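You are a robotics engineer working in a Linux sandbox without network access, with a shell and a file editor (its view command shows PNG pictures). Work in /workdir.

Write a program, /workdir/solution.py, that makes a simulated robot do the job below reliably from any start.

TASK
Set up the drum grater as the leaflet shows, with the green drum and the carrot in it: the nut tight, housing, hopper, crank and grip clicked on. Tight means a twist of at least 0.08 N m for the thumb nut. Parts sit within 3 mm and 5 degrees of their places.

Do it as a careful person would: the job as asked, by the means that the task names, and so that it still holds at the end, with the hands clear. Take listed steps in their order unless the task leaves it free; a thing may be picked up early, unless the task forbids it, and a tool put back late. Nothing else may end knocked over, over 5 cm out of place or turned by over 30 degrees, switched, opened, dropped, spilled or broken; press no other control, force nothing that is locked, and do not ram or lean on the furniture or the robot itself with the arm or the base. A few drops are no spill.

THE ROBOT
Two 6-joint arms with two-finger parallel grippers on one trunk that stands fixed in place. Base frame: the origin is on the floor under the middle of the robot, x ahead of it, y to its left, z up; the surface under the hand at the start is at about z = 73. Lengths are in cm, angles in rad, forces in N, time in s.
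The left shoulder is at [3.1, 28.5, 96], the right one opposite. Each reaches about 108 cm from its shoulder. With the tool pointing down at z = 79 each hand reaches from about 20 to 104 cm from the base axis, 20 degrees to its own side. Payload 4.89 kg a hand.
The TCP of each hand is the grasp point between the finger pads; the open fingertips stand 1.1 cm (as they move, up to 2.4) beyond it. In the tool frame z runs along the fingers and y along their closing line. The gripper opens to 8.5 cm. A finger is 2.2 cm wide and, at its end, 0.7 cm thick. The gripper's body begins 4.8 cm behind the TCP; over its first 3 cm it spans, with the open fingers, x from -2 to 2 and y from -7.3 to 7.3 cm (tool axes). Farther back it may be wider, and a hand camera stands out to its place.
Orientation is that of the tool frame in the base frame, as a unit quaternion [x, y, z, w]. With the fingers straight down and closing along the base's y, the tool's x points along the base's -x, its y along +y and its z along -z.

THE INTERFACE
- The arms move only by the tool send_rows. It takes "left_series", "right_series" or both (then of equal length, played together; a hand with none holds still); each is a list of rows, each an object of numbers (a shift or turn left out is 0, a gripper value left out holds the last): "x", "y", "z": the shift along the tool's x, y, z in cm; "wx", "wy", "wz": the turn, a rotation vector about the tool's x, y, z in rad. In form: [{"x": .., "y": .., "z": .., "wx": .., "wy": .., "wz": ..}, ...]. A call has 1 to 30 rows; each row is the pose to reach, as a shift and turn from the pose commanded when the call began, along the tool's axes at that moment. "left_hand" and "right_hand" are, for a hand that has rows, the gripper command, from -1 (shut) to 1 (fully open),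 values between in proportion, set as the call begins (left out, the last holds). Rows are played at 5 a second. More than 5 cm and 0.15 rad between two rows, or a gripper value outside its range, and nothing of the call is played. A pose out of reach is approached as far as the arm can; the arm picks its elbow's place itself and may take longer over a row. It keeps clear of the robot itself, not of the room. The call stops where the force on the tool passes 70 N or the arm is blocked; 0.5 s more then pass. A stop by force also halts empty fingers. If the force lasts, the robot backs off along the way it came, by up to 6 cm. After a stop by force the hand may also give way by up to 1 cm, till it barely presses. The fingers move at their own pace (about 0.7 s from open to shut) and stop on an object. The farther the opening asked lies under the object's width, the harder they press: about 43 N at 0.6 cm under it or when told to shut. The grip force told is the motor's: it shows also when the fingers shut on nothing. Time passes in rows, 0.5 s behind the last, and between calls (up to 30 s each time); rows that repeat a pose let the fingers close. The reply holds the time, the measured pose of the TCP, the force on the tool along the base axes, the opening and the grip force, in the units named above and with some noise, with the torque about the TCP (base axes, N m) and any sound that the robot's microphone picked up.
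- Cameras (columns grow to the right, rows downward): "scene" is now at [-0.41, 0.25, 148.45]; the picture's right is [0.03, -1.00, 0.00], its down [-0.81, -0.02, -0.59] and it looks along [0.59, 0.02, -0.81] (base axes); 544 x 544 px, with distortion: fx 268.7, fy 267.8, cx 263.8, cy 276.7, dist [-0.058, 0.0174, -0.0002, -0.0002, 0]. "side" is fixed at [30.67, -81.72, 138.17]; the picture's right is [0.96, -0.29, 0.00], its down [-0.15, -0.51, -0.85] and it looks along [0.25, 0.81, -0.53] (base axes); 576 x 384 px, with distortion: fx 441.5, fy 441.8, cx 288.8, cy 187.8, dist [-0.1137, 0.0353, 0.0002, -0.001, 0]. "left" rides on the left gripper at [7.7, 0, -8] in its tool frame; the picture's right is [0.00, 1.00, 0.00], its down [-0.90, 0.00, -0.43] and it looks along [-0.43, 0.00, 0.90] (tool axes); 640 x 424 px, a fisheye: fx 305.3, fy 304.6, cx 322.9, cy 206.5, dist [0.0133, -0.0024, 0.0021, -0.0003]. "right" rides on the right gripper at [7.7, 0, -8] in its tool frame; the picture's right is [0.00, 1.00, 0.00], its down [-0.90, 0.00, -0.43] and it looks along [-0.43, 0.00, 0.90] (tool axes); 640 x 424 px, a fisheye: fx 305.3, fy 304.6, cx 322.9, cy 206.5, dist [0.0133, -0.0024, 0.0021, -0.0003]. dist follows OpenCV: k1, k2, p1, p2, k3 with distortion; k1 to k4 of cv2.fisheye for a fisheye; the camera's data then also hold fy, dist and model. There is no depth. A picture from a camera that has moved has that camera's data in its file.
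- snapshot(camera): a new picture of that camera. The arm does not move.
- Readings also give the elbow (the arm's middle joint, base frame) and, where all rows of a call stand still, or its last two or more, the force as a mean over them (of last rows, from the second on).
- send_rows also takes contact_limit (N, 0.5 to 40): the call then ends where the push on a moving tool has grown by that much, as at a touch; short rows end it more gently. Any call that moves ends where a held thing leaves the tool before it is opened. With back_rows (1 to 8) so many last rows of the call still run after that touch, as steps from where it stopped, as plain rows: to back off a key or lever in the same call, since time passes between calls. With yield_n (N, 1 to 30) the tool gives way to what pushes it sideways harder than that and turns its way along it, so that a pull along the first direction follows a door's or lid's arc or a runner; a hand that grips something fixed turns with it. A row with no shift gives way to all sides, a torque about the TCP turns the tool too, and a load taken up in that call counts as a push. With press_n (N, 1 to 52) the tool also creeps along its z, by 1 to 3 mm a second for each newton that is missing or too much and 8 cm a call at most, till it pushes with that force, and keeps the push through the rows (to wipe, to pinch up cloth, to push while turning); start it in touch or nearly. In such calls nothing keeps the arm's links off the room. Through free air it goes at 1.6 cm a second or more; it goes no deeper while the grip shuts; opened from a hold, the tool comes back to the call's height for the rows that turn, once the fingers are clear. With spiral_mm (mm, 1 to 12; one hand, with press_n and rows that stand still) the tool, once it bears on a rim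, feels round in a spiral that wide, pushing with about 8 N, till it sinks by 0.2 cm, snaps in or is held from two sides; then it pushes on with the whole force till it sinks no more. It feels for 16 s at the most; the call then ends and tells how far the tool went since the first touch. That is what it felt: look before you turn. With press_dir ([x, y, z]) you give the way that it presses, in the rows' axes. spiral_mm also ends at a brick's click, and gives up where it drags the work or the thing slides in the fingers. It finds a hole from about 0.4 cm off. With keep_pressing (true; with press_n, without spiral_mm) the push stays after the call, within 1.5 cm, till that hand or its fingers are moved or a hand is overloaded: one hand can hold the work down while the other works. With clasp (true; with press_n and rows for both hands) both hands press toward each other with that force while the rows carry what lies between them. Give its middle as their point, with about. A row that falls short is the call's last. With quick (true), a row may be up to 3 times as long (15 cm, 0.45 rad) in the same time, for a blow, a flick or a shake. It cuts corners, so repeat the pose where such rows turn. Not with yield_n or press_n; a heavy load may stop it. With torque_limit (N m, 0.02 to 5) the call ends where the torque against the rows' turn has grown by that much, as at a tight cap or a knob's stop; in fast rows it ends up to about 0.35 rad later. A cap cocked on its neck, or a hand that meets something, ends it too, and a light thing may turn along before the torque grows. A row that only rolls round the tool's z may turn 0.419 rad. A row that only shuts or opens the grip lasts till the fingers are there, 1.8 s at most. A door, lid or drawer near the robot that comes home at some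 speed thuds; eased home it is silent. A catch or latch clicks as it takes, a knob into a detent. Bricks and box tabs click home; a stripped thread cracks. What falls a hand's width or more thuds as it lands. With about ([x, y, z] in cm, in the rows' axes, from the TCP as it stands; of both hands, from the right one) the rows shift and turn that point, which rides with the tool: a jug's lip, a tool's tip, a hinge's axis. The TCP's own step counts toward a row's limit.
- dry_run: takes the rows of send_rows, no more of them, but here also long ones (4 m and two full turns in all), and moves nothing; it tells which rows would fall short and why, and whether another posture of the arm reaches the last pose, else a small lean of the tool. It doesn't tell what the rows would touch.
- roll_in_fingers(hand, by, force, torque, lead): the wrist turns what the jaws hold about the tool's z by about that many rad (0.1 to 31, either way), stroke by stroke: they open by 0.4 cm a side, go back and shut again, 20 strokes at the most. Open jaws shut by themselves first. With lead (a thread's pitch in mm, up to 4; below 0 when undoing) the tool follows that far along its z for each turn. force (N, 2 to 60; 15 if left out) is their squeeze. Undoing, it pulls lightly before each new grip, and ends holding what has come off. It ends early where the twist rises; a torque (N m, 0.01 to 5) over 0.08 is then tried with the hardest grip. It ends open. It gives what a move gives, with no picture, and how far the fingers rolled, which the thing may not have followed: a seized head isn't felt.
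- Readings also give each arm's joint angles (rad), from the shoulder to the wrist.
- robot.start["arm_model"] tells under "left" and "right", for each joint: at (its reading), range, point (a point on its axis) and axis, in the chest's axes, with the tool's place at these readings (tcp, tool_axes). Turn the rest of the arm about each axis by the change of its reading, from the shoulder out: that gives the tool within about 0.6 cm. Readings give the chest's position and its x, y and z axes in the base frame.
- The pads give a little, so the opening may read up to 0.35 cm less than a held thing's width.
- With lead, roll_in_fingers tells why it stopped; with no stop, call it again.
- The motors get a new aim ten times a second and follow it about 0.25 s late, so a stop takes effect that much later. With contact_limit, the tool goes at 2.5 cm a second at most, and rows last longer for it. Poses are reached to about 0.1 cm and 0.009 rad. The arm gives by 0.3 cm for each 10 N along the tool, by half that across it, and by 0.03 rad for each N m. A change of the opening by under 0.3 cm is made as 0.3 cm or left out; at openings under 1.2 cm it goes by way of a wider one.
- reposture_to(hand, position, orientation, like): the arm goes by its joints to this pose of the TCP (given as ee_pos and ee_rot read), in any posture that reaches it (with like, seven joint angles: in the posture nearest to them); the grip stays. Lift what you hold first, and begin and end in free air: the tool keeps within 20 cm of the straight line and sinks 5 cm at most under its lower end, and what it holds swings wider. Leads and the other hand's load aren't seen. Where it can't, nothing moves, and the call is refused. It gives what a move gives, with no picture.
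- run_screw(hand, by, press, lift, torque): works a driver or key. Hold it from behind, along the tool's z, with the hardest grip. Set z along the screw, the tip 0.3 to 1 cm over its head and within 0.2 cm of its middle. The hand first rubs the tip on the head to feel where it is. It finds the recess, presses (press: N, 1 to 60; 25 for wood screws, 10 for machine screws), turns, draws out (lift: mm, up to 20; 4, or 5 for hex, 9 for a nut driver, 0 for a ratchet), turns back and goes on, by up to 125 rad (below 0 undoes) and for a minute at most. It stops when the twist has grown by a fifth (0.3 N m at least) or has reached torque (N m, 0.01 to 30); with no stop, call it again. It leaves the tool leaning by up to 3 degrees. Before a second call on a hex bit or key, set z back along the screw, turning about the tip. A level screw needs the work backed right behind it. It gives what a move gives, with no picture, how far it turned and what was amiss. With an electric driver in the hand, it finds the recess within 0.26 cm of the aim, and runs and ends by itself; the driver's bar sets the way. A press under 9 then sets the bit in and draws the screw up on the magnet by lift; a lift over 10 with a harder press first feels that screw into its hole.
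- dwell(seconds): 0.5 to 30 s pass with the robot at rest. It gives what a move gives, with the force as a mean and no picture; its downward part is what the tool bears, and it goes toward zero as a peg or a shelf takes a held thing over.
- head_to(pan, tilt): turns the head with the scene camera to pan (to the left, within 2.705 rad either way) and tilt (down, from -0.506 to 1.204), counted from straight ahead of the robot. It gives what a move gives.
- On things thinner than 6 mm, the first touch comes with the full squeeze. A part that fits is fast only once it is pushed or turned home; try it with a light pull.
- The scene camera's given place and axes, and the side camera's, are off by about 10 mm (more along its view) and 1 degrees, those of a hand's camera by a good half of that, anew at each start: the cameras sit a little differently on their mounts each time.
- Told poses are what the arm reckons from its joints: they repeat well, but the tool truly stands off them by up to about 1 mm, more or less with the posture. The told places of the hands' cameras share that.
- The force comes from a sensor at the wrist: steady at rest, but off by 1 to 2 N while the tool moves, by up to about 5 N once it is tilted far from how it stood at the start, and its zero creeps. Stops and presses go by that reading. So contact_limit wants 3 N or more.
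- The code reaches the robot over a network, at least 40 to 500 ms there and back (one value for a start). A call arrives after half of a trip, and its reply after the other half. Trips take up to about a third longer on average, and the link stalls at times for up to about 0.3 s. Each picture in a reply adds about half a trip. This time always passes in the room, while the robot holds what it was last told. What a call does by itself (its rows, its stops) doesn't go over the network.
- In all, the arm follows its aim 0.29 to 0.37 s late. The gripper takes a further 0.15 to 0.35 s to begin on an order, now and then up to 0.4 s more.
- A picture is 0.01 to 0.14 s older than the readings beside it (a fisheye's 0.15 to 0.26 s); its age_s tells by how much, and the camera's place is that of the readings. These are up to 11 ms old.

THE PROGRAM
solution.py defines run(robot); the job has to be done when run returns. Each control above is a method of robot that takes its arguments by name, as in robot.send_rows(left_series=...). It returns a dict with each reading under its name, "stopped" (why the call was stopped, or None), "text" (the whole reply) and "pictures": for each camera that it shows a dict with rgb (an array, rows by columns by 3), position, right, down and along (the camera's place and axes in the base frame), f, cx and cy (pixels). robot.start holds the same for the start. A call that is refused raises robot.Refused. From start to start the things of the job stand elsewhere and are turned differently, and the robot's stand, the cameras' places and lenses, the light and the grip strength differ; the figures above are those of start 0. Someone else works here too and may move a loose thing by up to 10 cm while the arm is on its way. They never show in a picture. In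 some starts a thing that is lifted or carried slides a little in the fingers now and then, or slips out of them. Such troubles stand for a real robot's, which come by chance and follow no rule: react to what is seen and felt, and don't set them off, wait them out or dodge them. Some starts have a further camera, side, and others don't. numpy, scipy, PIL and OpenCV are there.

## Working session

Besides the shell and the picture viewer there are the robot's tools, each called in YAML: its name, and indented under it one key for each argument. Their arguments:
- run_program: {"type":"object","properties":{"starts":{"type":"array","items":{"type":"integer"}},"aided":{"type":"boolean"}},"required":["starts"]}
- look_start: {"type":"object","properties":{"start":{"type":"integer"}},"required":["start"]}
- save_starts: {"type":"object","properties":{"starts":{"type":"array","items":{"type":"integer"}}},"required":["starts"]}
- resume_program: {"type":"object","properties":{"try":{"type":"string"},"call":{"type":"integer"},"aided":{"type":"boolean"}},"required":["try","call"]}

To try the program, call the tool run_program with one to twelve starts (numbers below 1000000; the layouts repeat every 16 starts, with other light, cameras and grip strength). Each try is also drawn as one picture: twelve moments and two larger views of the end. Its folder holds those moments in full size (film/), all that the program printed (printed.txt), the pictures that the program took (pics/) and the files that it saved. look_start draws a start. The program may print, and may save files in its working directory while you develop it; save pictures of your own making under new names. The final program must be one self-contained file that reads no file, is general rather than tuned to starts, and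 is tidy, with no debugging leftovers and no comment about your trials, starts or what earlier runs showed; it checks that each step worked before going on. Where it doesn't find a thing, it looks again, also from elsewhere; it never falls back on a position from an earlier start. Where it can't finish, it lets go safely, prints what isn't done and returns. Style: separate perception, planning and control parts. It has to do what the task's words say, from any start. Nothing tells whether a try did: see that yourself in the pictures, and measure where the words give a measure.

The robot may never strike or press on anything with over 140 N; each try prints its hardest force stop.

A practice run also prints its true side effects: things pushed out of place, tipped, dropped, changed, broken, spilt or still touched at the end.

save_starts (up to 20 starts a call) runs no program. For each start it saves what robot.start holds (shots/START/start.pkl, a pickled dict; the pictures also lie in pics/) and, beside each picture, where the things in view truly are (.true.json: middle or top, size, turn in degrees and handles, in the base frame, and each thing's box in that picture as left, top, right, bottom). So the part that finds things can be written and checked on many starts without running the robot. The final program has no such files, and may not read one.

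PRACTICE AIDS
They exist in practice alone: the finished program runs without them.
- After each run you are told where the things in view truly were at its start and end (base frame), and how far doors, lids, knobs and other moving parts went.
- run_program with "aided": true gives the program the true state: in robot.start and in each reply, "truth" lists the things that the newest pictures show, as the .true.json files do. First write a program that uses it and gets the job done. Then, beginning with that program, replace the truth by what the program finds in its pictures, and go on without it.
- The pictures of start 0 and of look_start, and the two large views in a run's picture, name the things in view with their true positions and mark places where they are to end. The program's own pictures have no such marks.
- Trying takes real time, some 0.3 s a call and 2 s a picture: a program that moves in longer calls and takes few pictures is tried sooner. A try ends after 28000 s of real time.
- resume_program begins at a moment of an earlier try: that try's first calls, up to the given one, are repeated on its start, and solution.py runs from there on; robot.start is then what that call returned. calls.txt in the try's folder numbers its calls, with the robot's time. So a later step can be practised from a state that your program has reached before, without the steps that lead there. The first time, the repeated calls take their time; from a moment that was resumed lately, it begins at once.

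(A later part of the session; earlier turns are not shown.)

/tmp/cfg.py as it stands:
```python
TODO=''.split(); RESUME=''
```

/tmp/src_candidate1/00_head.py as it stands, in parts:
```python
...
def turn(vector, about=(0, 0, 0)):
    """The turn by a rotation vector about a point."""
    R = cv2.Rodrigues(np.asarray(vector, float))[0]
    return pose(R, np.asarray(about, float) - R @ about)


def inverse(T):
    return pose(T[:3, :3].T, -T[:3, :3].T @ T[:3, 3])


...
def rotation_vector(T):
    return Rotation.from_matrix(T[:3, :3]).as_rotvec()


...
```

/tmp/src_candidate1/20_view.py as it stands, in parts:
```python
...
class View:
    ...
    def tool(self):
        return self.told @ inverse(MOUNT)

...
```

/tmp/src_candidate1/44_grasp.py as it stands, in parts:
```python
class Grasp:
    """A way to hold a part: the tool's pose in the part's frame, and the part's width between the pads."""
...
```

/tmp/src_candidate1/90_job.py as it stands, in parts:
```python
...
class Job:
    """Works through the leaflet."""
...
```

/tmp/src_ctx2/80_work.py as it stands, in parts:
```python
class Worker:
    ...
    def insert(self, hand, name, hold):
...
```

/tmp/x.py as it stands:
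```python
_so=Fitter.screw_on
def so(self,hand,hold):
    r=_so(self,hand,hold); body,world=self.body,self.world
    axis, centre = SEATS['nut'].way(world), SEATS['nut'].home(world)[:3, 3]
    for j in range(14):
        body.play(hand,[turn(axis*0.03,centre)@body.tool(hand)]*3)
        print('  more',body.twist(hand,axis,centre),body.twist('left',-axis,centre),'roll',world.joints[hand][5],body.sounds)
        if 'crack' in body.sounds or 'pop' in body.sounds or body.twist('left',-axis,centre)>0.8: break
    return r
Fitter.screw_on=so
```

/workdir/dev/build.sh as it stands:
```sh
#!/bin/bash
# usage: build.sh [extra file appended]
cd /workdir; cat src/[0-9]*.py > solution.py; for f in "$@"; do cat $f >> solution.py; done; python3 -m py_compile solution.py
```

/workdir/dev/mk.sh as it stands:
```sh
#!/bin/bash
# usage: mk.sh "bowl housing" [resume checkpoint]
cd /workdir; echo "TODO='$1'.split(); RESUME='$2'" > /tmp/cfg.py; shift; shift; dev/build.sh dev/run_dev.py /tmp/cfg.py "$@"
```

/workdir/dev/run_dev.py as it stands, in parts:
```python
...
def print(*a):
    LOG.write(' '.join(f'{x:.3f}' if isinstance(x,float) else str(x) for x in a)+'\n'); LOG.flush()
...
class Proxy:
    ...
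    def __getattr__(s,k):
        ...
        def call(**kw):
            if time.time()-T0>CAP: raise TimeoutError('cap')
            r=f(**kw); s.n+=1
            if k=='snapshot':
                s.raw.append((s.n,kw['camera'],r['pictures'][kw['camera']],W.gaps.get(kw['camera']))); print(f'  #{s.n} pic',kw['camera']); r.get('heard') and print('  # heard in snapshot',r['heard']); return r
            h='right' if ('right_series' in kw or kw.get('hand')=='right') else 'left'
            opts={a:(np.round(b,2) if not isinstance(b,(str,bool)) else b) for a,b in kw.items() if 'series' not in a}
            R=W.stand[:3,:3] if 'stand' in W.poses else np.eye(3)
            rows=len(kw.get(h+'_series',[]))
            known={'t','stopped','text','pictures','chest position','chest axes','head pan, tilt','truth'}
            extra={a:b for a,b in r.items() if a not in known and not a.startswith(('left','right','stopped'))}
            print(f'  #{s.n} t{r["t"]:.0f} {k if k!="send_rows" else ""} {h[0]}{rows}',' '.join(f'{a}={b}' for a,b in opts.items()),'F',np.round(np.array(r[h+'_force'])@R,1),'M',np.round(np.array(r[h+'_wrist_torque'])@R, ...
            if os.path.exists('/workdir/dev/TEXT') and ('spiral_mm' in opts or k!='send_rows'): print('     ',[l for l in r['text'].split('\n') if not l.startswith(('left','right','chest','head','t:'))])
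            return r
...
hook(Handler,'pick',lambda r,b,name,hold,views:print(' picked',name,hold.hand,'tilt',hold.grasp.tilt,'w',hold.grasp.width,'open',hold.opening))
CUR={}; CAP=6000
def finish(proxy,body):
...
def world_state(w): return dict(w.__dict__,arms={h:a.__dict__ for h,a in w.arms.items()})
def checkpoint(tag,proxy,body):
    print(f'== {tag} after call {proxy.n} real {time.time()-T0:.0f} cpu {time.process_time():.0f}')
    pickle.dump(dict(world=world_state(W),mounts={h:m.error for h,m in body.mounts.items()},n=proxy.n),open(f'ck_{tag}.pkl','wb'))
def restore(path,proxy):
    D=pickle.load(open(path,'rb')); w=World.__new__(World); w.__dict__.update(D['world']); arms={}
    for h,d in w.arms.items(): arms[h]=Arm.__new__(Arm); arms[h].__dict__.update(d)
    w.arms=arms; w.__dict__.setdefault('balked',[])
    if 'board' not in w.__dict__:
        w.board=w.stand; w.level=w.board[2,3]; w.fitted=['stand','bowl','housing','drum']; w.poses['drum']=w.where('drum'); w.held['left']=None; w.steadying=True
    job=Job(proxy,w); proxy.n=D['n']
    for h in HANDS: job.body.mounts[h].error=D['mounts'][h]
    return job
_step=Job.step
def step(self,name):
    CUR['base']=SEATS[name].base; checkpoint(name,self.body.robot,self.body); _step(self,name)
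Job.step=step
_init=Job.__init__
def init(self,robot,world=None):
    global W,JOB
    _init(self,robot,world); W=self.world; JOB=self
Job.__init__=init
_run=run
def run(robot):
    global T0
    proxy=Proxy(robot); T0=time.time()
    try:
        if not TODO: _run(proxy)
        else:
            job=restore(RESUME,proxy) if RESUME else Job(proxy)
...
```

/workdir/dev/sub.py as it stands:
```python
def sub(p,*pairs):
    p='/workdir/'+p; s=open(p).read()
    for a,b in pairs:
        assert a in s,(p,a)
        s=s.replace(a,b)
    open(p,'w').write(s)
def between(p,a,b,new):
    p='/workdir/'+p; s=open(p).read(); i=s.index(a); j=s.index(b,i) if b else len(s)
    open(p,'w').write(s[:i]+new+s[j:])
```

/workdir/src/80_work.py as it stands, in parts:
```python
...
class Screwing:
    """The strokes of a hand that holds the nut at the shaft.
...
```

View /tmp/m.png

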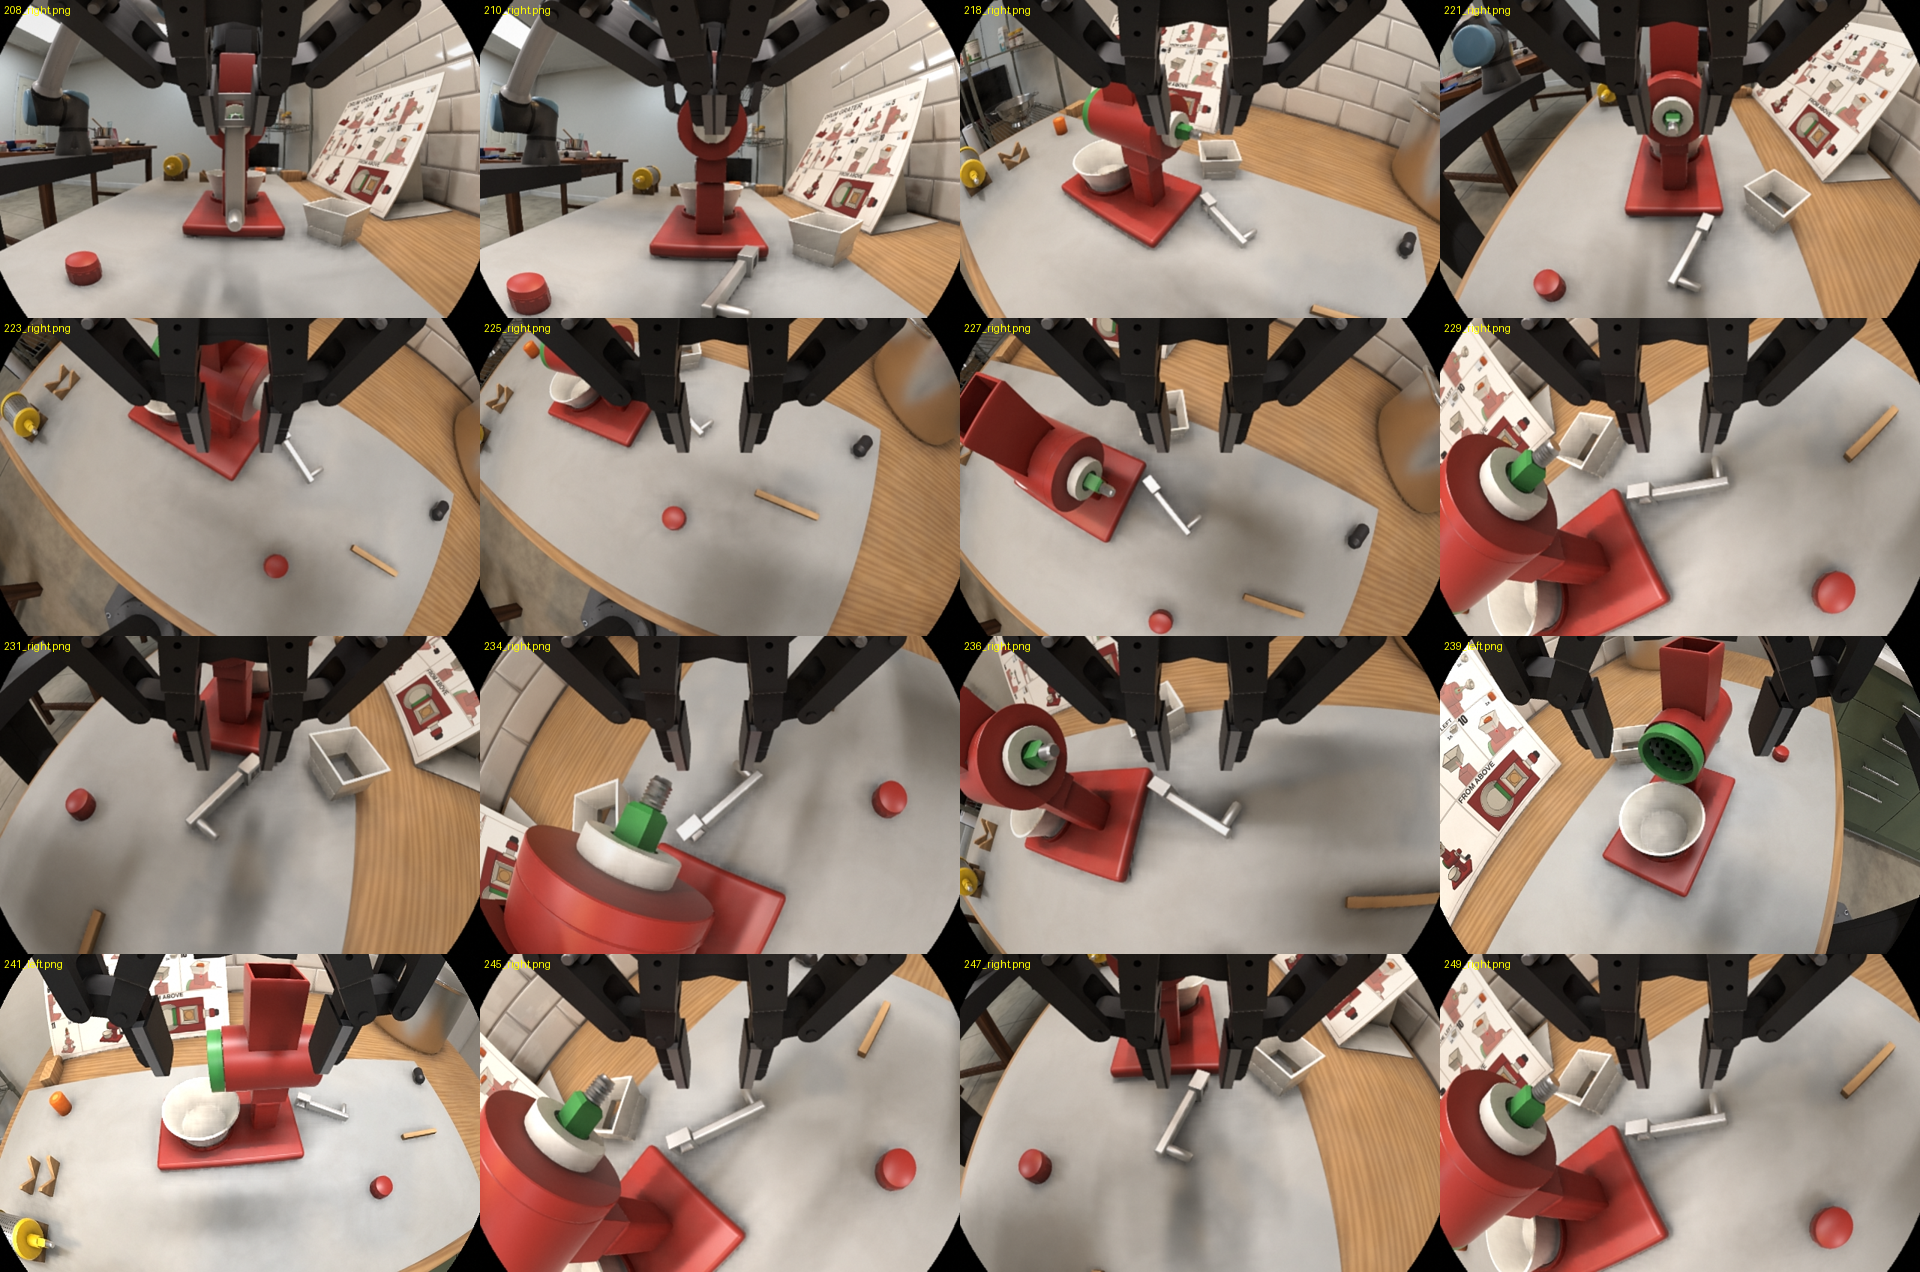

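```bash
cd /workdir; ls dev; python3 - <<'EOF'
import sys; sys.path.insert(0,'/workdir/dev')
from sub import *
sub('dev/run_dev.py',("            r=f(**kw); s.n+=1\n","""            try: r=f(**kw)
            except s.Refused as e:
                print('  # REFUSED',e,{a:(b[:2] if 'series' in a else b) for a,b in kw.items()}); checkpoint(f'ref{s.n}',s,JOB.body); raise
            s.n+=1
"""),("Job.step=step\n","""Job.step=step
_rec=Job.recover
def rec(self,name,afresh):
    checkpoint(f'rec{self.body.robot.n}',self.body.robot,self.body); CUR['recs']=CUR.get('recs',[])+[name]
    if CUR['recs'].count(name)>MAXREC: raise TimeoutError('enough')
    _rec(self,name,afresh)
Job.recover=rec
_sw=Screwing.swing_to
def sw(self,goal,step,**o):
    a=self.angle; T=self.body.tool(self.hand); N=turn(self.axis*a,self.centre)@self.nominal; d=inverse(N)@T
    print(f'   swing {a:.2f} -> {goal:.2f} step {step} of {self.first:.1f}..{self.last:.1f} off',d[:3,3].round(2),rotation_vector(d).round(3),'q',W.joints[self.hand].round(2)); return _sw(self,goal,step,**o)
Screwing.swing_to=sw
"""),("CUR={}; CAP=6000","CUR={}; CAP=6000; MAXREC=99"),
("pickle.dump(dict(world=world_state(W),","pickle.dump(dict(scout={k:v for k,v in JOB.scout.__dict__.items() if k not in ('body','world','views','sides')},grasps={h:g.__dict__ for h,g in JOB.handler.grasps.items()},world=world_state(W),"),
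("    return job\n","""    job.scout.__dict__.update(D.get('scout',{}))
    for h,g in D.get('grasps',{}).items(): job.handler.grasps[h]=Grasp(**g)
    return job
"""))
EOF
echo "MAXREC=1" > /tmp/x.py; dev/mk.sh "" "" /tmp/x.py
```

```text
TEXT
base0.py
base1.py
build.sh
cal0.pkl
cal1.pkl
cal11.pkl
cal12.pkl
cal13.pkl
cal14.pkl
cal15.pkl
cal2.pkl
cal3.pkl
cal4.pkl
cal5.pkl
cal6.pkl
cal8.pkl
exp_drop.py
final_candidate_1.py
final_candidate_2.py
inv0.pkl
inv1.pkl
inv11.pkl
inv12.pkl
inv13.pkl
inv14.pkl
inv15.pkl
inv2.pkl
inv3.pkl
inv4.pkl
inv5.pkl
inv6.pkl
inv8.pkl
lib.py
log.sh
m1.py
m2.py
m3.py
m4.py
measure.pkl
measure.py
measure2.pkl
measure3.pkl
mk.sh
mont.py
part.sh
run_dev.py
run_survey.py
shapes_param.py
src_candidate1
sub.py
sum.sh
sv.py
t1.py
t10.py
t11.py
t12.py
t2.py
t20.py
t21.py
t22.py
t3.py
t4.py
t5.py
t6.py
t7.py
t8.py
t9.py
t_tip.py
```

run_program:
  starts: [59,60]

```text
start 59: the program ran to its end; ended at 754 s after 342 calls; force stops 0; side effects: none; picture: runs/053_start59/film.png
truly, at the start (base frame, cm): catch bowl middle [81.4, 32.6, 76.2], turned -134.0 degrees; green grating drum middle [69.9, 29.6, 78.2], turned 118.0 degrees; white bush middle [56.6, -7.6, 75.0], turned 94.0 degrees; carrot piece middle [95.0, -2.7, 74.4], turned 88.0 degrees; wooden pusher middle [72.1, 17.4, 78.4], turned -45.0 degrees; grater housing middle [90.8, -8.9, 76.8], turned 119.0 degrees; grater crank middle [71.9, -28.1, 76.4], turned -90.0 degrees; thumb nut middle [64.9, -33.1, 75.1], turned 143.0 degrees; black crank grip middle [64.8, -27.1, 75.3], turned 71.0 degrees; grater hopper middle [87.6, -27.8, 76.0], turned -174.0 degrees; yellow grating drum middle [60.4, 29.6, 78.2], turned 169.0 degrees; grey parts board middle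 [71.9, 3.0, 74.9], turned -90.0 degrees; grater stand middle [76.4, 2.5, 78.6], turned -90.0 degrees
truly, at the end (base frame, cm): catch bowl middle [76.5, 5.4, 77.8], turned -114.0 degrees; green grating drum middle [76.4, -2.8, 86.3], turned 61.0 degrees; white bush middle [76.4, -6.1, 86.3], turned 0.0 degrees; carrot piece middle [95.0, -2.7, 74.4], turned 88.0 degrees; wooden pusher middle [72.1, 17.4, 78.4], turned -45.0 degrees; grater housing middle [76.4, -1.8, 88.0], turned -90.0 degrees; grater crank middle [76.5, -8.4, 83.2], turned 1.0 degrees; thumb nut middle [76.4, -9.1, 86.3], turned 0.0 degrees; black crank grip middle [76.6, -9.5, 79.9], turned -1.0 degrees; grater hopper middle [84.0, -22.0, 76.0], turned -179.0 degrees; stock pot middle [105.4, -50.0, 82.6], turned -78.0 degrees; stock pot lid middle [105.4, -50.0, 94.4], turned -78.0 degrees; grater stand middle [76.4, 2.4, 78.6], turned -90.0 degrees; yellow grating drum middle [60.4, 29.6, 78.2], turned 171.0 degrees; grey parts board middle [71.9, 3.0, 74.9], turned -90.0 degrees
       ~~~~~^^^^^^^^^^^
  File "solution.py", line 2847, in step
    self.recover(name, afresh=setbacks.count(setbacks[-1]) % 2 == 0)
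    ~~~~~~~~~~~~^^^^^^^^^^^^^^^^^^^^^^^^^^^^^^^^^^^^^^^^^^^^^^^^^^^^
  File "solution.py", line 3006, in rec
    if CUR['recs'].count(name)>MAXREC: raise TimeoutError('enough')
                                       ^^^^^^^^^^^^^^^^^^^^^^^^^^^^
TimeoutError: enough

real 1110 cpu 63

start 60: the program ran to its end; ended at 878 s after 418 calls; force stops 0; side effects: none; picture: runs/053_start60/film.png
truly, at the start (base frame, cm): catch bowl middle [46.1, -3.0, 76.2], turned -80.0 degrees; green grating drum middle [59.9, 29.6, 78.2], turned 109.0 degrees; white bush middle [61.2, -36.2, 75.0], turned -142.0 degrees; carrot piece middle [72.8, 30.8, 76.0], turned -114.0 degrees; wooden pusher middle [84.4, 39.9, 74.6], turned 7.0 degrees; grater housing middle [70.4, -20.2, 77.0], turned 174.0 degrees; grater crank middle [61.9, -28.1, 76.4], turned -90.0 degrees; thumb nut middle [55.2, -16.0, 75.1], turned 103.0 degrees; black crank grip middle [74.1, -36.1, 75.3], turned -27.0 degrees; grater hopper middle [77.9, -5.8, 76.0], turned 123.0 degrees; yellow grating drum middle [50.4, 29.6, 78.2], turned 167.0 degrees; grater stand middle [66.4, 2.5, 78.6], turned -90.0 degrees; grey parts board middle [61.9, 3.0, 74.9], turned -90.0 degrees; grater leaflet middle [99.0, 21.7, 86.3], turned -89.0 degrees; stock pot lid middle [95.4, -50.0, 94.4], turned -78.0 degrees
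truly, at the end (base frame, cm): catch bowl middle [66.5, 5.4, 77.8], turned -108.0 degrees; green grating drum middle [66.4, -2.7, 86.3], turned 1.0 degrees; white bush middle [66.4, -6.1, 86.3], turned 180.0 degrees; carrot piece middle [66.5, -1.6, 90.7], turned -119.0 degrees; wooden pusher middle [66.6, -1.6, 96.7], turned 90.0 degrees; grater housing middle [66.4, -1.8, 88.0], turned -90.0 degrees; grater crank middle [66.5, -8.4, 83.2], turned 1.0 degrees; thumb nut middle [66.4, -9.1, 86.3], turned 0.0 degrees; black crank grip middle [66.7, -9.5, 79.9], turned -180.0 degrees; grater hopper middle [66.4, -1.6, 95.3], turned 90.0 degrees; yellow grating drum middle [50.4, 29.6, 78.2], turned 172.0 degrees
real 1238 cpu 81
```

```bash
cd /workdir; cat runs/053_start59/printed.txt | head; grep -n "^[a-z]*:" runs/053_start59/log.txt runs/053_start60/log.txt; awk '/== nut/,/== grip/' runs/053_start59/log.txt | cut -c1-200 | sed -n 20,110p
```

```text
       ~~~~~^^^^^^^^^^^
  File "solution.py", line 2847, in step
    self.recover(name, afresh=setbacks.count(setbacks[-1]) % 2 == 0)
    ~~~~~~~~~~~~^^^^^^^^^^^^^^^^^^^^^^^^^^^^^^^^^^^^^^^^^^^^^^^^^^^^
  File "solution.py", line 3006, in rec
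    if CUR['recs'].count(name)>MAXREC: raise TimeoutError('enough')
                                       ^^^^^^^^^^^^^^^^^^^^^^^^^^^^
TimeoutError: enough

real 1110 cpu 63
runs/053_start59/log.txt:59:bowl: the bowl has slid in the fingers
runs/053_start59/log.txt:508:hopper: the hopper was moved
runs/053_start59/log.txt:514:hopper: the hopper was moved
 held nut im67 q 0.77 moved [ 0.09  0.09 -0.09] [ 0.  -0.1 -0. ] at [12.24 -0.03 12.2 ]
 stand stand im68 q 0.67 moved [0.09 0.05 0.02] [ 0.  -0.   0.1] at [0.17 0.05 0.07]
 fitted housing im68 q 0.73 moved [ 0.01 -0.01  0.02] [-0.   0.   0.1] at [-0.32  0.03 12.29]
 fitted drum im68 q 0.29 moved [ 0.   -0.01 -0.01] [-0.4  0.2  0. ] at [-5.52  0.01 12.3 ]
  #232 t495  r3  F [-3.  -0.2 -0.6] M [-0.03  0.08 -0.03] gap 2.750 P    
  #233 pic right
 held nut im69 q 0.69 moved [0.   0.01 0.  ] [0. 0. 0.] at [ 9.27  0.05 12.34]
 stand stand im70 q 0.67 moved [ 0.03 -0.    0.01] [ 0. -0.  0.] at [0.2  0.05 0.08]
 fitted housing im70 q 0.72 moved [-0.   -0.   -0.01] [-0.  0.  0.] at [-0.3   0.02 12.29]
 fitted drum im70 q 0.00 moved [0. 0. 0.] [0. 0. 0.] at [-5.5  -0.01 12.3 ]
  #234 t497  r3  F [-2.9 -0.9 -0.7] M [-0.01  0.12 -0.13] gap 2.750 P    
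  #235 t499  r3  F [-3.  -0.7 -0.6] M [ 0.    0.11 -0.1 ] gap 2.750 P    
  #236 t502  r9 contact_limit=5 F [ 0.6 -0.5  0.2] M [-0.02  0.08 -0.04] gap 2.750 P [ 9.76 -0.05 12.28] LF [-4.5  0.9 -1.7] [-0.08 -0.03  0.09] LP [-6.   -0.04 12.81]  
 advanced nut short 0.670
   swing 0.00 -> 0.10 step 0.14 of -1.5..4.1 off [-0.01  0.    0.69] [-0.001  0.     0.   ] q [-0.11  1.06  1.07  0.48  0.11 -1.17]
  #237 t503  r1  F [ 1.8 -0.4 -0.8] M [ 0.01  0.26 -0.14] gap 2.750 P    
   swing 0.09 -> 4.10 step 0.14 of -1.5..4.1 off [-0.   -0.04  0.71] [-0.001 -0.003 -0.   ] q [-0.1   1.05  1.08  0.5   0.1  -1.06]
  #238 t509  r29 press_n=5.0 press_dir=[ 0. -0.  1.] F [ 7.4 -1.1  0.4] M [-0.02  0.01 -0.02] gap 2.750 P [ 9.6   0.11 12.18] LF [-5.8  1.7 -2.1] [-0.02  0.    0.27] LP [-6.08  0.02 12.78]  
  #239 t511  r4  F [-2.3 -0.5  0.2] M [-0.04  0.1  -0.11] gap 2.750 P [ 9.62  0.1  12.19] LF [-1.1  0.7 -1.7] [-0.04  0.07  0.2 ] LP [-6.05  0.03 12.78]  
  #240 t513  r4  F [-4.6 -1.  -0.3] M [-0.03 -0.   -0.18] gap 2.750 P [ 9.65  0.11 12.19] LF [ 1.2  0.6 -1.2] [-0.02 -0.07  0.23] LP [-6.02  0.06 12.76]  
  #241 t514  r4  F [-6.3 -1.1 -0.4] M [-0.03  0.01 -0.17] gap 2.750 P [ 9.63  0.11 12.18] LF [ 2.7  1.1 -1.2] [-0.02 -0.04  0.28] LP [-6.04  0.05 12.74]  
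  #242 t516  r4  F [-3.2 -1.2 -0.4] M [-0.04  0.03 -0.11] gap 2.750 P [ 9.67  0.11 12.18] LF [ 0.3  0.5 -0.3] [-0.01 -0.1   0.23] LP [-6.02  0.05 12.73]  
  #243 t518  r4  F [-3.2 -0.8 -0.1] M [-0.04  0.04 -0.11] gap 2.750 P [ 9.66  0.11 12.18] LF [-0.3  0.8 -0.3] [-0.04 -0.08  0.22] LP [-6.03  0.05 12.73]  
  #244 t519  r1 right_hand=0.04 F [-2.8  0.  -0.1] M [-0.03  0.06 -0.02] gap 4.480 P [ 9.66  0.1  12.18] LF [-0.6  1.  -0.3] [-0.05 -0.08  0.08] LP [-6.03  0.06 12.72]  
   swing 4.10 -> -1.50 step 0.4 of -1.5..4.1 off [-0.03 -0.03  0.79] [-0.002  0.004  0.   ] q [-0.1   1.04  1.1   0.58  0.11  3.02]
  #245 t523  r15 quick=True F [-3.1 -0.4 -0.5] M [-0.04  0.11 -0.06] gap 4.480 P [ 9.69  0.05 12.19] LF [-0.3  0.8 -0.4] [-0.07 -0.06  0.05] LP [-6.03  0.06 12.72]  
  #246 t525  r3 right_hand=-1.0 F [-2.8 -0.7 -0.4] M [-0.03  0.09 -0.04] gap 2.810 P [ 9.68  0.04 12.19] LF [-0.8  1.2 -0.4] [-0.12 -0.08  0.09] LP [-6.03  0.06 12.72]  
   swing -1.50 -> 4.10 step 0.4 of -1.5..4.1 off [-0.06 -0.01  0.77] [-0.007  0.003 -0.   ] q [-0.1   1.06  1.06  0.48  0.12 -2.65]
  #247 t529  r14 quick=True torque_limit=0.3 F [-3.8 -1.1  2.5] M [-0.02  0.16  0.2 ] gap 2.810 P [ 9.54  0.02 12.16] LF [-0.4  1.8 -0.1] [-0.03  0.01  0.  ] LP [-6.06  0.02 12.77]  
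  #248 t530  r1 right_hand=0.04 F [-3.3 -0.3 -0.6] M [-0.04  0.12 -0.06] gap 4.480 P [ 9.55  0.04 12.06] LF [-0.6 -0.2 -0.7] [ 0.01 -0.07  0.02] LP [-6.05 -0.02 12.74]  
   swing 4.10 -> -1.50 step 0.4 of -1.5..4.1 off [0.08 0.04 0.9 ] [0.008 0.001 0.   ] q [-0.1   1.05  1.09  0.54  0.1   2.98]
  #249 t534  r14 quick=True F [-3.2 -0.7 -0.2] M [-0.01  0.08 -0.09] gap 4.480 P [ 9.54  0.03 12.19] LF [-0.6  0.4 -1.1] [-0.05 -0.06  0.02] LP [-6.06 -0.03 12.75]  
  #250 t536  r3 right_hand=-1.0 F [-2.8 -0.6 -0.6] M [-0.02  0.1  -0.14] gap 2.810 P [ 9.55  0.04 12.19] LF [-0.8  0.2 -0.9] [-0.06 -0.06 -0.01] LP [-6.06 -0.02 12.74]  
   swing -1.50 -> 4.10 step 0.4 of -1.5..4.1 off [-0.06 -0.01  0.9 ] [-0.003  0.004  0.   ] q [-0.1   1.05  1.08  0.52  0.12 -2.62]
  #251 t539  r14 quick=True torque_limit=0.3 F [-3.6 -0.8  0.7] M [ 0.01 -0.03  0.07] gap 2.810 P [ 9.46  0.05 12.2 ] LF [-1.5  0.8 -1. ] [-0.02 -0.04  0.06] LP [-6.04 -0.04 12.7 ]  
  #252 t541  r1 right_hand=0.04 F [-3.4 -0.2 -0.1] M [-0.01  0.05 -0.03] gap 4.480 P [ 9.48  0.04 12.13] LF [-0.8  0.3 -1.5] [-0.04 -0.04  0.01] LP [-6.05 -0.02 12.69]  
   swing 4.10 -> -1.50 step 0.4 of -1.5..4.1 off [0.01 0.03 0.97] [ 0.002 -0.004 -0.   ] q [-0.1   1.06  1.07  0.49  0.11  2.95]
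  #253 t545  r15 quick=True F [-3.1 -0.2 -0.2] M [-0.03  0.08 -0.02] gap 4.480 P [ 9.48  0.05 12.19] LF [-0.6  0.6 -1.1] [-0.09 -0.01  0.02] LP [-6.06  0.03 12.69]  
  #254 t547  r3 right_hand=-1.0 F [-3.1 -0.1 -0.7] M [-0.04  0.13 -0.08] gap 2.810 P [ 9.48  0.06 12.18] LF [-1.1  0.3 -1. ] [-0.09 -0.06  0.  ] LP [-6.06  0.02 12.7 ]  
   swing -1.50 -> 4.10 step 0.4 of -1.5..4.1 off [-0.06 -0.03  0.97] [0.    0.004 0.   ] q [-0.1   1.05  1.08  0.52  0.11 -2.62]
  #255 t551  r15 quick=True torque_limit=0.3 F [-3.4 -1.7  2.3] M [-0.03  0.08 -0.08] gap 2.810 P [ 9.36  0.04 12.12] LF [-0.7  0.3 -0.5] [-0.09 -0.04  0.06] LP [-6.06  0.05 12.72]  
  #256 t552  r1 right_hand=0.04 F [-3.3 -0.4 -0.1] M [-0.03  0.06 -0.07] gap 4.480 P [ 9.36  0.04 12.13] LF [-0.4  0.3 -0.8] [-0.03 -0.05  0.02] LP [-6.05  0.06 12.71]  
   swing 4.10 -> -1.50 step 0.4 of -1.5..4.1 off [0.01 0.03 1.09] [ 0.004 -0.001  0.   ] q [-0.1   1.06  1.07  0.5   0.11  2.96]
  #257 t556  r15 quick=True F [-2.7 -0.6 -0.8] M [-0.04  0.15 -0.09] gap 4.480 P [ 9.36  0.03 12.07] LF [-0.8  1.3 -0.5] [-0.14 -0.12  0.04] LP [-6.03  0.07 12.71]  
  #258 t558  r3 right_hand=-1.0 F [-3.  -0.9 -0.6] M [-0.02  0.13 -0.13] gap 2.810 P [ 9.35  0.01 12.13] LF [-0.9  0.7 -0.7] [-0.1  -0.09  0.03] LP [-6.06  0.06 12.71]  
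   swing -1.50 -> 4.10 step 0.14 of -1.5..4.1 off [ 0.01 -0.02  1.1 ] [-0.001  0.005  0.   ] q [-0.1   1.05  1.09  0.55  0.11 -2.6 ]
  #259 t565  r30 torque_limit=0.2 F [-2.3 -2.5 -2.1] M [-0.01 -0.17 -0.11] gap 2.750 P [ 9.26  0.14 12.25] LF [-1.5  2.   0.2] [-0.05 -0.04  0.26] LP [-6.07  0.03 12.74]  
  #260 t568  r11 torque_limit=0.2 F [-3.5 -1.1 -0.7] M [-0.02  0.05 -0.01] gap 2.750 P [ 9.26  0.08 12.17] LF [-0.7  1.3 -1. ] [-0.04 -0.08  0.14] LP [-6.06  0.02 12.69]  
  #261 t570  r1 right_hand=0.04 F [-3.6  0.  -0.1] M [-0.04  0.06 -0.01] gap 4.480 P [ 9.27  0.08 12.15] LF [-0.8  0.7 -1.3] [-0.09 -0.04  0.01] LP [-6.03  0.01 12.68]  
   swing 4.10 -> -1.50 step 0.4 of -1.5..4.1 off [-0.01 -0.01  1.18] [ 0.002 -0.004 -0.   ] q [-0.1   1.06  1.07  0.49  0.1   2.95]
  #262 t573  r14 quick=True F [-3.7 -0.2 -0.7] M [-0.03  0.14 -0.04] gap 4.480 P [ 9.25 -0.07 12.17] LF [-0.6  0.8 -1.2] [-0.1   0.02  0.02] LP [-6.04  0.02 12.68]  
  #263 t575  r3 right_hand=-1.0 F [-3.2  0.3 -0.4] M [-0.03  0.1  -0.05] gap 2.750 P [ 9.28 -0.06 12.17] LF [-0.7 -0.  -1.2] [-0.06  0.01 -0.04] LP [-6.03  0.01 12.68]  
   swing -1.50 -> 4.10 step 0.14 of -1.5..4.1 off [0.01 0.06 1.17] [-0.002  0.008  0.   ] q [-0.1   1.04  1.09  0.56  0.11 -2.6 ]
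  #264 t582  r30 torque_limit=0.2 F [-2.4 -2.  -1.6] M [-0.   -0.06 -0.06] gap 2.750 P [ 9.24  0.19 12.26] LF [-1.8  1.8  0.6] [-0.06 -0.08  0.24] LP [-6.04  0.05 12.74]  
  #265 t585  r11 torque_limit=0.2 F [-1.6 -1.3 -0.7] M [-0.02  0.1  -0.09] gap 2.750 P [ 9.15  0.1  12.13] LF [-3.1  0.8 -0.4] [-0.1  -0.12  0.1 ] LP [-6.06  0.02 12.67]  
  #266 t587  r1 right_hand=0.04 F [-3.4 -0.6 -0.7] M [-0.05  0.14 -0.09] gap 4.480 P [ 9.06  0.09 12.14] LF [-0.9  0.  -0.8] [-0.03 -0.1   0.01] LP [-6.01  0.01 12.67]  
   swing 4.10 -> -1.50 step 0.4 of -1.5..4.1 off [ 0.01 -0.02  1.39] [-0.001 -0.003 -0.   ] q [-0.09  1.06  1.06  0.48  0.1   2.95]
  #267 t591  r15 quick=True F [-3.8 -0.4 -0.4] M [-0.02  0.11 -0.06] gap 4.480 P [ 9.07 -0.06 12.15] LF [-0.8  0.3 -1.1] [-0.04 -0.03  0.01] LP [-6.03  0.   12.68]  
  #268 t593  r3 right_hand=-1.0 F [-3.7  0.7 -0.6] M [-0.03  0.12 -0.04] gap 2.750 P [ 9.08 -0.05 12.15] LF [-1.  -0.2 -0.7] [-0.09 -0.06 -0.08] LP [-6.02  0.   12.67]  
   swing -1.50 -> 4.10 step 0.14 of -1.5..4.1 off [0.02 0.04 1.37] [-0.003 -0.001 -0.   ] q [-0.1   1.07  1.06  0.46  0.1  -2.68]
  #269 t600  r30 torque_limit=0.2 F [-3.4 -1.9 -1.9] M [-0.02  0.07 -0.08] gap 2.750 P [ 8.99  0.16 12.31] LF [-0.7  1.  -0.2] [ 0.08 -0.11  0.21] LP [-6.07  0.02 12.76]  
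  #270 t603  r11 torque_limit=0.2 F [-3.8 -0.6 -0.9] M [ 0.04  0.12 -0.  ] gap 2.750 P [ 8.97  0.03 12.08] LF [-0.8  0.8 -1. ] [-0.09 -0.1   0.1 ] LP [-6.03  0.   12.71]  
  #271 t604  r1 right_hand=0.04 F [-3.6 -0.1 -0.2] M [-0.05  0.06 -0.02] gap 4.430 P [ 8.96  0.03 12.07] LF [-0.7  0.5 -1.4] [-0.07 -0.02  0.04] LP [-6.04 -0.01 12.71]  
   swing 4.11 -> -1.50 step 0.4 of -1.5..4.1 off [0.07 0.05 1.49] [ 0.002 -0.006 -0.   ] q [-0.09  1.07  1.05  0.45  0.1   2.92]
  #272 t608  r15 quick=True F [-3.5 -0.4 -0.2] M [-0.04  0.08 -0.03] gap 4.430 P [ 8.99  0.04 12.19] LF [-0.3 -0.  -1.1] [-0.02  0.04  0.01] LP [-6.05  0.01 12.71]  
  #273 t610  r3 right_hand=-1.0 F [-3.3 -0.7  0.1] M [-0.05  0.07 -0.05] gap 2.730 P [ 8.98  0.05 12.19] LF [-0.8  0.3 -1. ] [-0.01  0.03  0.06] LP [-6.06  0.02 12.7 ]  
   swing -1.50 -> 4.10 step 0.14 of -1.5..4.1 off [-0.06 -0.03  1.47] [-0.005  0.003 -0.   ] q [-0.09  1.06  1.06  0.48  0.11 -2.66]
  #274 t611  r30 torque_limit=0.2 F [-2.9  0.5 -0.6] M [-0.18  0.07 -0.1 ] gap 2.750 P [ 9.01 -0.   12.22] LF [-1.1 -0.2  0.3] [ 0.13 -0.24  0.11] LP [-6.04 -0.04 12.7 ] stopped in row 3 (right hand):
   swing -1.43 -> -1.39 step 0.02 of -1.5..4.1 off [-0.06  0.03  1.44] [-0.002  0.003  0.   ] q [-0.09  1.06  1.07  0.5   0.1  -2.58]
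  #275 t613  r3  F [-3.4  0.5  1. ] M [0.1  0.07 0.05] gap 2.750 P    
  #276 t614  r4  F [-3.8 -0.8  0.4] M [0.1  0.09 0.04] gap 2.750 P [ 9.   -0.   12.19]   
   swing -1.41 -> -1.37 step 0.02 of -1.5..4.1 off [-0.04  0.01  1.45] [-0.002 -0.003 -0.   ] q [-0.09  1.07  1.05  0.44  0.1  -2.6 ]
  #277 t616  r3  F [-4.8  1.   4.1] M [ 0.11  0.2  -0.02] gap 2.750 P    
  #278 t618  r4  F [-4.4  1.1  3.9] M [0.12 0.16 0.04] gap 2.750 P [ 9.   -0.   12.19]   
   swing -1.37 -> -1.33 step 0.02 of -1.5..4.1 off [-0.04  0.01  1.45] [-0.002 -0.003 -0.   ] q [-0.09  1.07  1.05  0.44  0.1  -2.56]
  #279 t619  r3  F [-4.1  0.5  3.1] M [ 0.11  0.19 -0.06] gap 2.750 P    
  #280 t621  r4  F [-4.1  0.5  2.9] M [ 0.11  0.24 -0.04] gap 2.750 P [ 9.  -0.  12.2]   
   swing -1.33 -> -1.29 step 0.02 of -1.5..4.1 off [-0.04  0.01  1.45] [0.    0.001 0.   ] q [-0.09  1.06  1.07  0.5   0.1  -2.47]
  #281 t622  r3  F [-4.4  0.9  3.5] M [ 0.3   0.27 -0.01] gap 2.750 P    
  #282 t624  r4  F [-4.4  0.9  3.5] M [ 0.29  0.24 -0.01] gap 2.750 P [ 9.   -0.   12.19]   
  #283 t626  r1 right_hand=0.04 F [-3.7 -0.8 -0.7] M [-0.04  0.15 -0.12] gap 4.430 P [ 9.   -0.   12.19] LF [-1.   0.2  0. ] [-0.01 -0.14  0.02] LP [-6.06 -0.02 12.71]  
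  #284 t628  r4  F [-3.6 -0.5 -0.8] M [-0.04  0.16 -0.07] gap 4.430 P [ 9.   -0.   12.19]   
 SCREWED True short -0.089
  #285 t629  r2 right_hand=0.04 F [-3.6 -0.5 -0.5] M [-0.04  0.12 -0.08] gap 4.430 P [ 9.   -0.   12.19] LF [-0.8  0.1 -0.2] [-0.   -0.13  0.01] LP [-6.06 -0.02 12.71]  
  #286 t631  r5  F [-4.2 -0.5  0.2] M [-0.05  0.01 -0.08] gap 4.430 P    
  #287 t638  r29  F [-1.1 -0.7 -0.9] M [ 0.16 -0.11 -0.06] gap 4.430 P    
  #288 pic right
  #289 t641  r10  F [-1.3  0.2 -0.9] M [-0.   -0.07  0.  ] gap 4.430 P    
  #290 pic right
 stand stand im71 q 0.66 moved [-0.1  -0.05 -0.08] [-0.  -0.  -0.1] at [0.1 0.  0. ]
 fitted housing im71 q 0.67 moved [-0.03  0.02 -0.01] [ 0.1 -0.1 -0.1] at [-0.43 -0.   12.2 ]
```

```bash
cd /workdir; for f in dev/t20.py dev/t21.py dev/t22.py; do echo "--- $f"; head -30 $f; done
```

```text
--- dev/t20.py
exec(open('/workdir/dev/lib.py').read())
import re
rows=[]
for f in sorted(glob.glob('runs/*/ck_pusher.pkl')):
    D=pickle.load(open(f,'rb'))['world']; P=D['poses']
    if 'carrot' not in D['fitted']: continue
    L=inverse(P['housing'])@P['carrot']
    mid=carry(L,Z*1.79)
    d=os.path.dirname(f); log=open(d+'/log.txt').read()
    seg=log[log.rfind('picked carrot'):log.rfind('SEATED carrot')]
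    k=seg.rfind('slid in carrot')
    n,hand=re.findall(r'#(\d+) pic (\w+)',seg[:k])[-1]
    if not os.path.exists(d+'/raw.pkl'): print(d,'no raw'); continue
    raw=pickle.load(open(d+'/raw.pkl','rb'))['raw']; j=[r for r in raw if r[0]==int(n)][0][2]; del raw
    cam=pose(axes(j['along'],np.array(j['right'],float)),j['position']); tool=inverse(P['housing'])@cam@inverse(MOUNT)
    op=re.findall(r'_hand=(\S+) .*?gap (\S+)',seg[k:])[0]
    c=tool[:3,1]
    rows.append((abs(c[0]),f"{d[5:]:13s} mid {mid.round(2)} closing {c.round(2)} toolz {tool[:3,2].round(2)} in tool {(mid*[1,1,0]@tool[:3,:3]).round(2)} gap {op[1]} {hand}"))
for r in sorted(rows): print(r[1])
--- dev/t21.py
exec(open('/workdir/dev/lib.py').read())
import re
rows=[]
V=lambda s:np.array(s.split(),float)
for f in sorted(glob.glob('runs/0[12]*/ck_pusher.pkl')):
    D=pickle.load(open(f,'rb'))['world']; P=D['poses']
    if 'carrot' not in D['fitted']: continue
    L=inverse(P['housing'])@P['carrot']; top=carry(L,Z*3.58)
    d=os.path.dirname(f); log=open(d+'/log.txt').read()
    seg=log[log.rfind('picked carrot'):log.rfind('SEATED carrot')]
    k=seg.rfind('slid in carrot')
    n,hand=re.findall(r'#(\d+) pic (\w+)',seg[:k])[-1]
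    raw=pickle.load(open(d+'/raw.pkl','rb'))['raw']; j=[r for r in raw if r[0]==int(n)][0][2]; del raw
    tool=inverse(D['board'])@pose(axes(j['along'],np.array(j['right'],float)),j['position'])@inverse(MOUNT)
    c=V(re.findall(r'held carrot.* at \[(.*?)\]',seg[:k])[-1]); h=V(re.findall(r'fitted housing.* at \[(.*?)\]',seg[:k])[-1])
    h2=V(re.findall(r'fitted housing.* at \[(.*?)\]',seg)[-1])
    p=V(re.findall(r' P \[(.*?)\]',seg[:k])[-1]); p2=V(re.findall(r' P \[(.*?)\]',seg[k:])[0])
    rel=c+p-tool[:3,3]-h
    print(f'{d[5:]:13s} believed {rel[:2].round(2)} z {rel[2]:.2f} housing re-measured {(h2-h)[:2].round(2)} moved at release {(p2-p)[:2].round(2)} top {top[:2].round(2)}')
    rows.append([rel[0],(h2-h)[0],(p2-p)[0],top[0],rel[1],top[1]])
R=np.array(rows); print(R.std(0)); print(np.corrcoef(R.T).round(2))
--- dev/t22.py
exec(open('/workdir/dev/lib.py').read())
skin=np.concatenate([SHAPES['housing'].skin,carry(SEATS['hopper'].at,SHAPES['hopper'].skin)])
for gap in (8.5,7,6,5,0.0):
  for tilt in (0,10,-10,-20):
    out=[]
    for off in (-0.8,-0.4,0,0.4,0.8):
        # tip centre of the +y finger at (0,off,5.98), tool y = housing y
        R=turn(X*tilt*DEG)[:3,:3]@axes(-Z,-X); tipc=np.array([0,gap/2+0.37,fingertip(gap)])
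        T=pose(R,np.array([0,off,5.98])-R@tipc)
        out.append(box_distance(carry(inverse(T),skin),gripper_boxes(gap)).min())
    print(gap,tilt,np.round(out,2))
```

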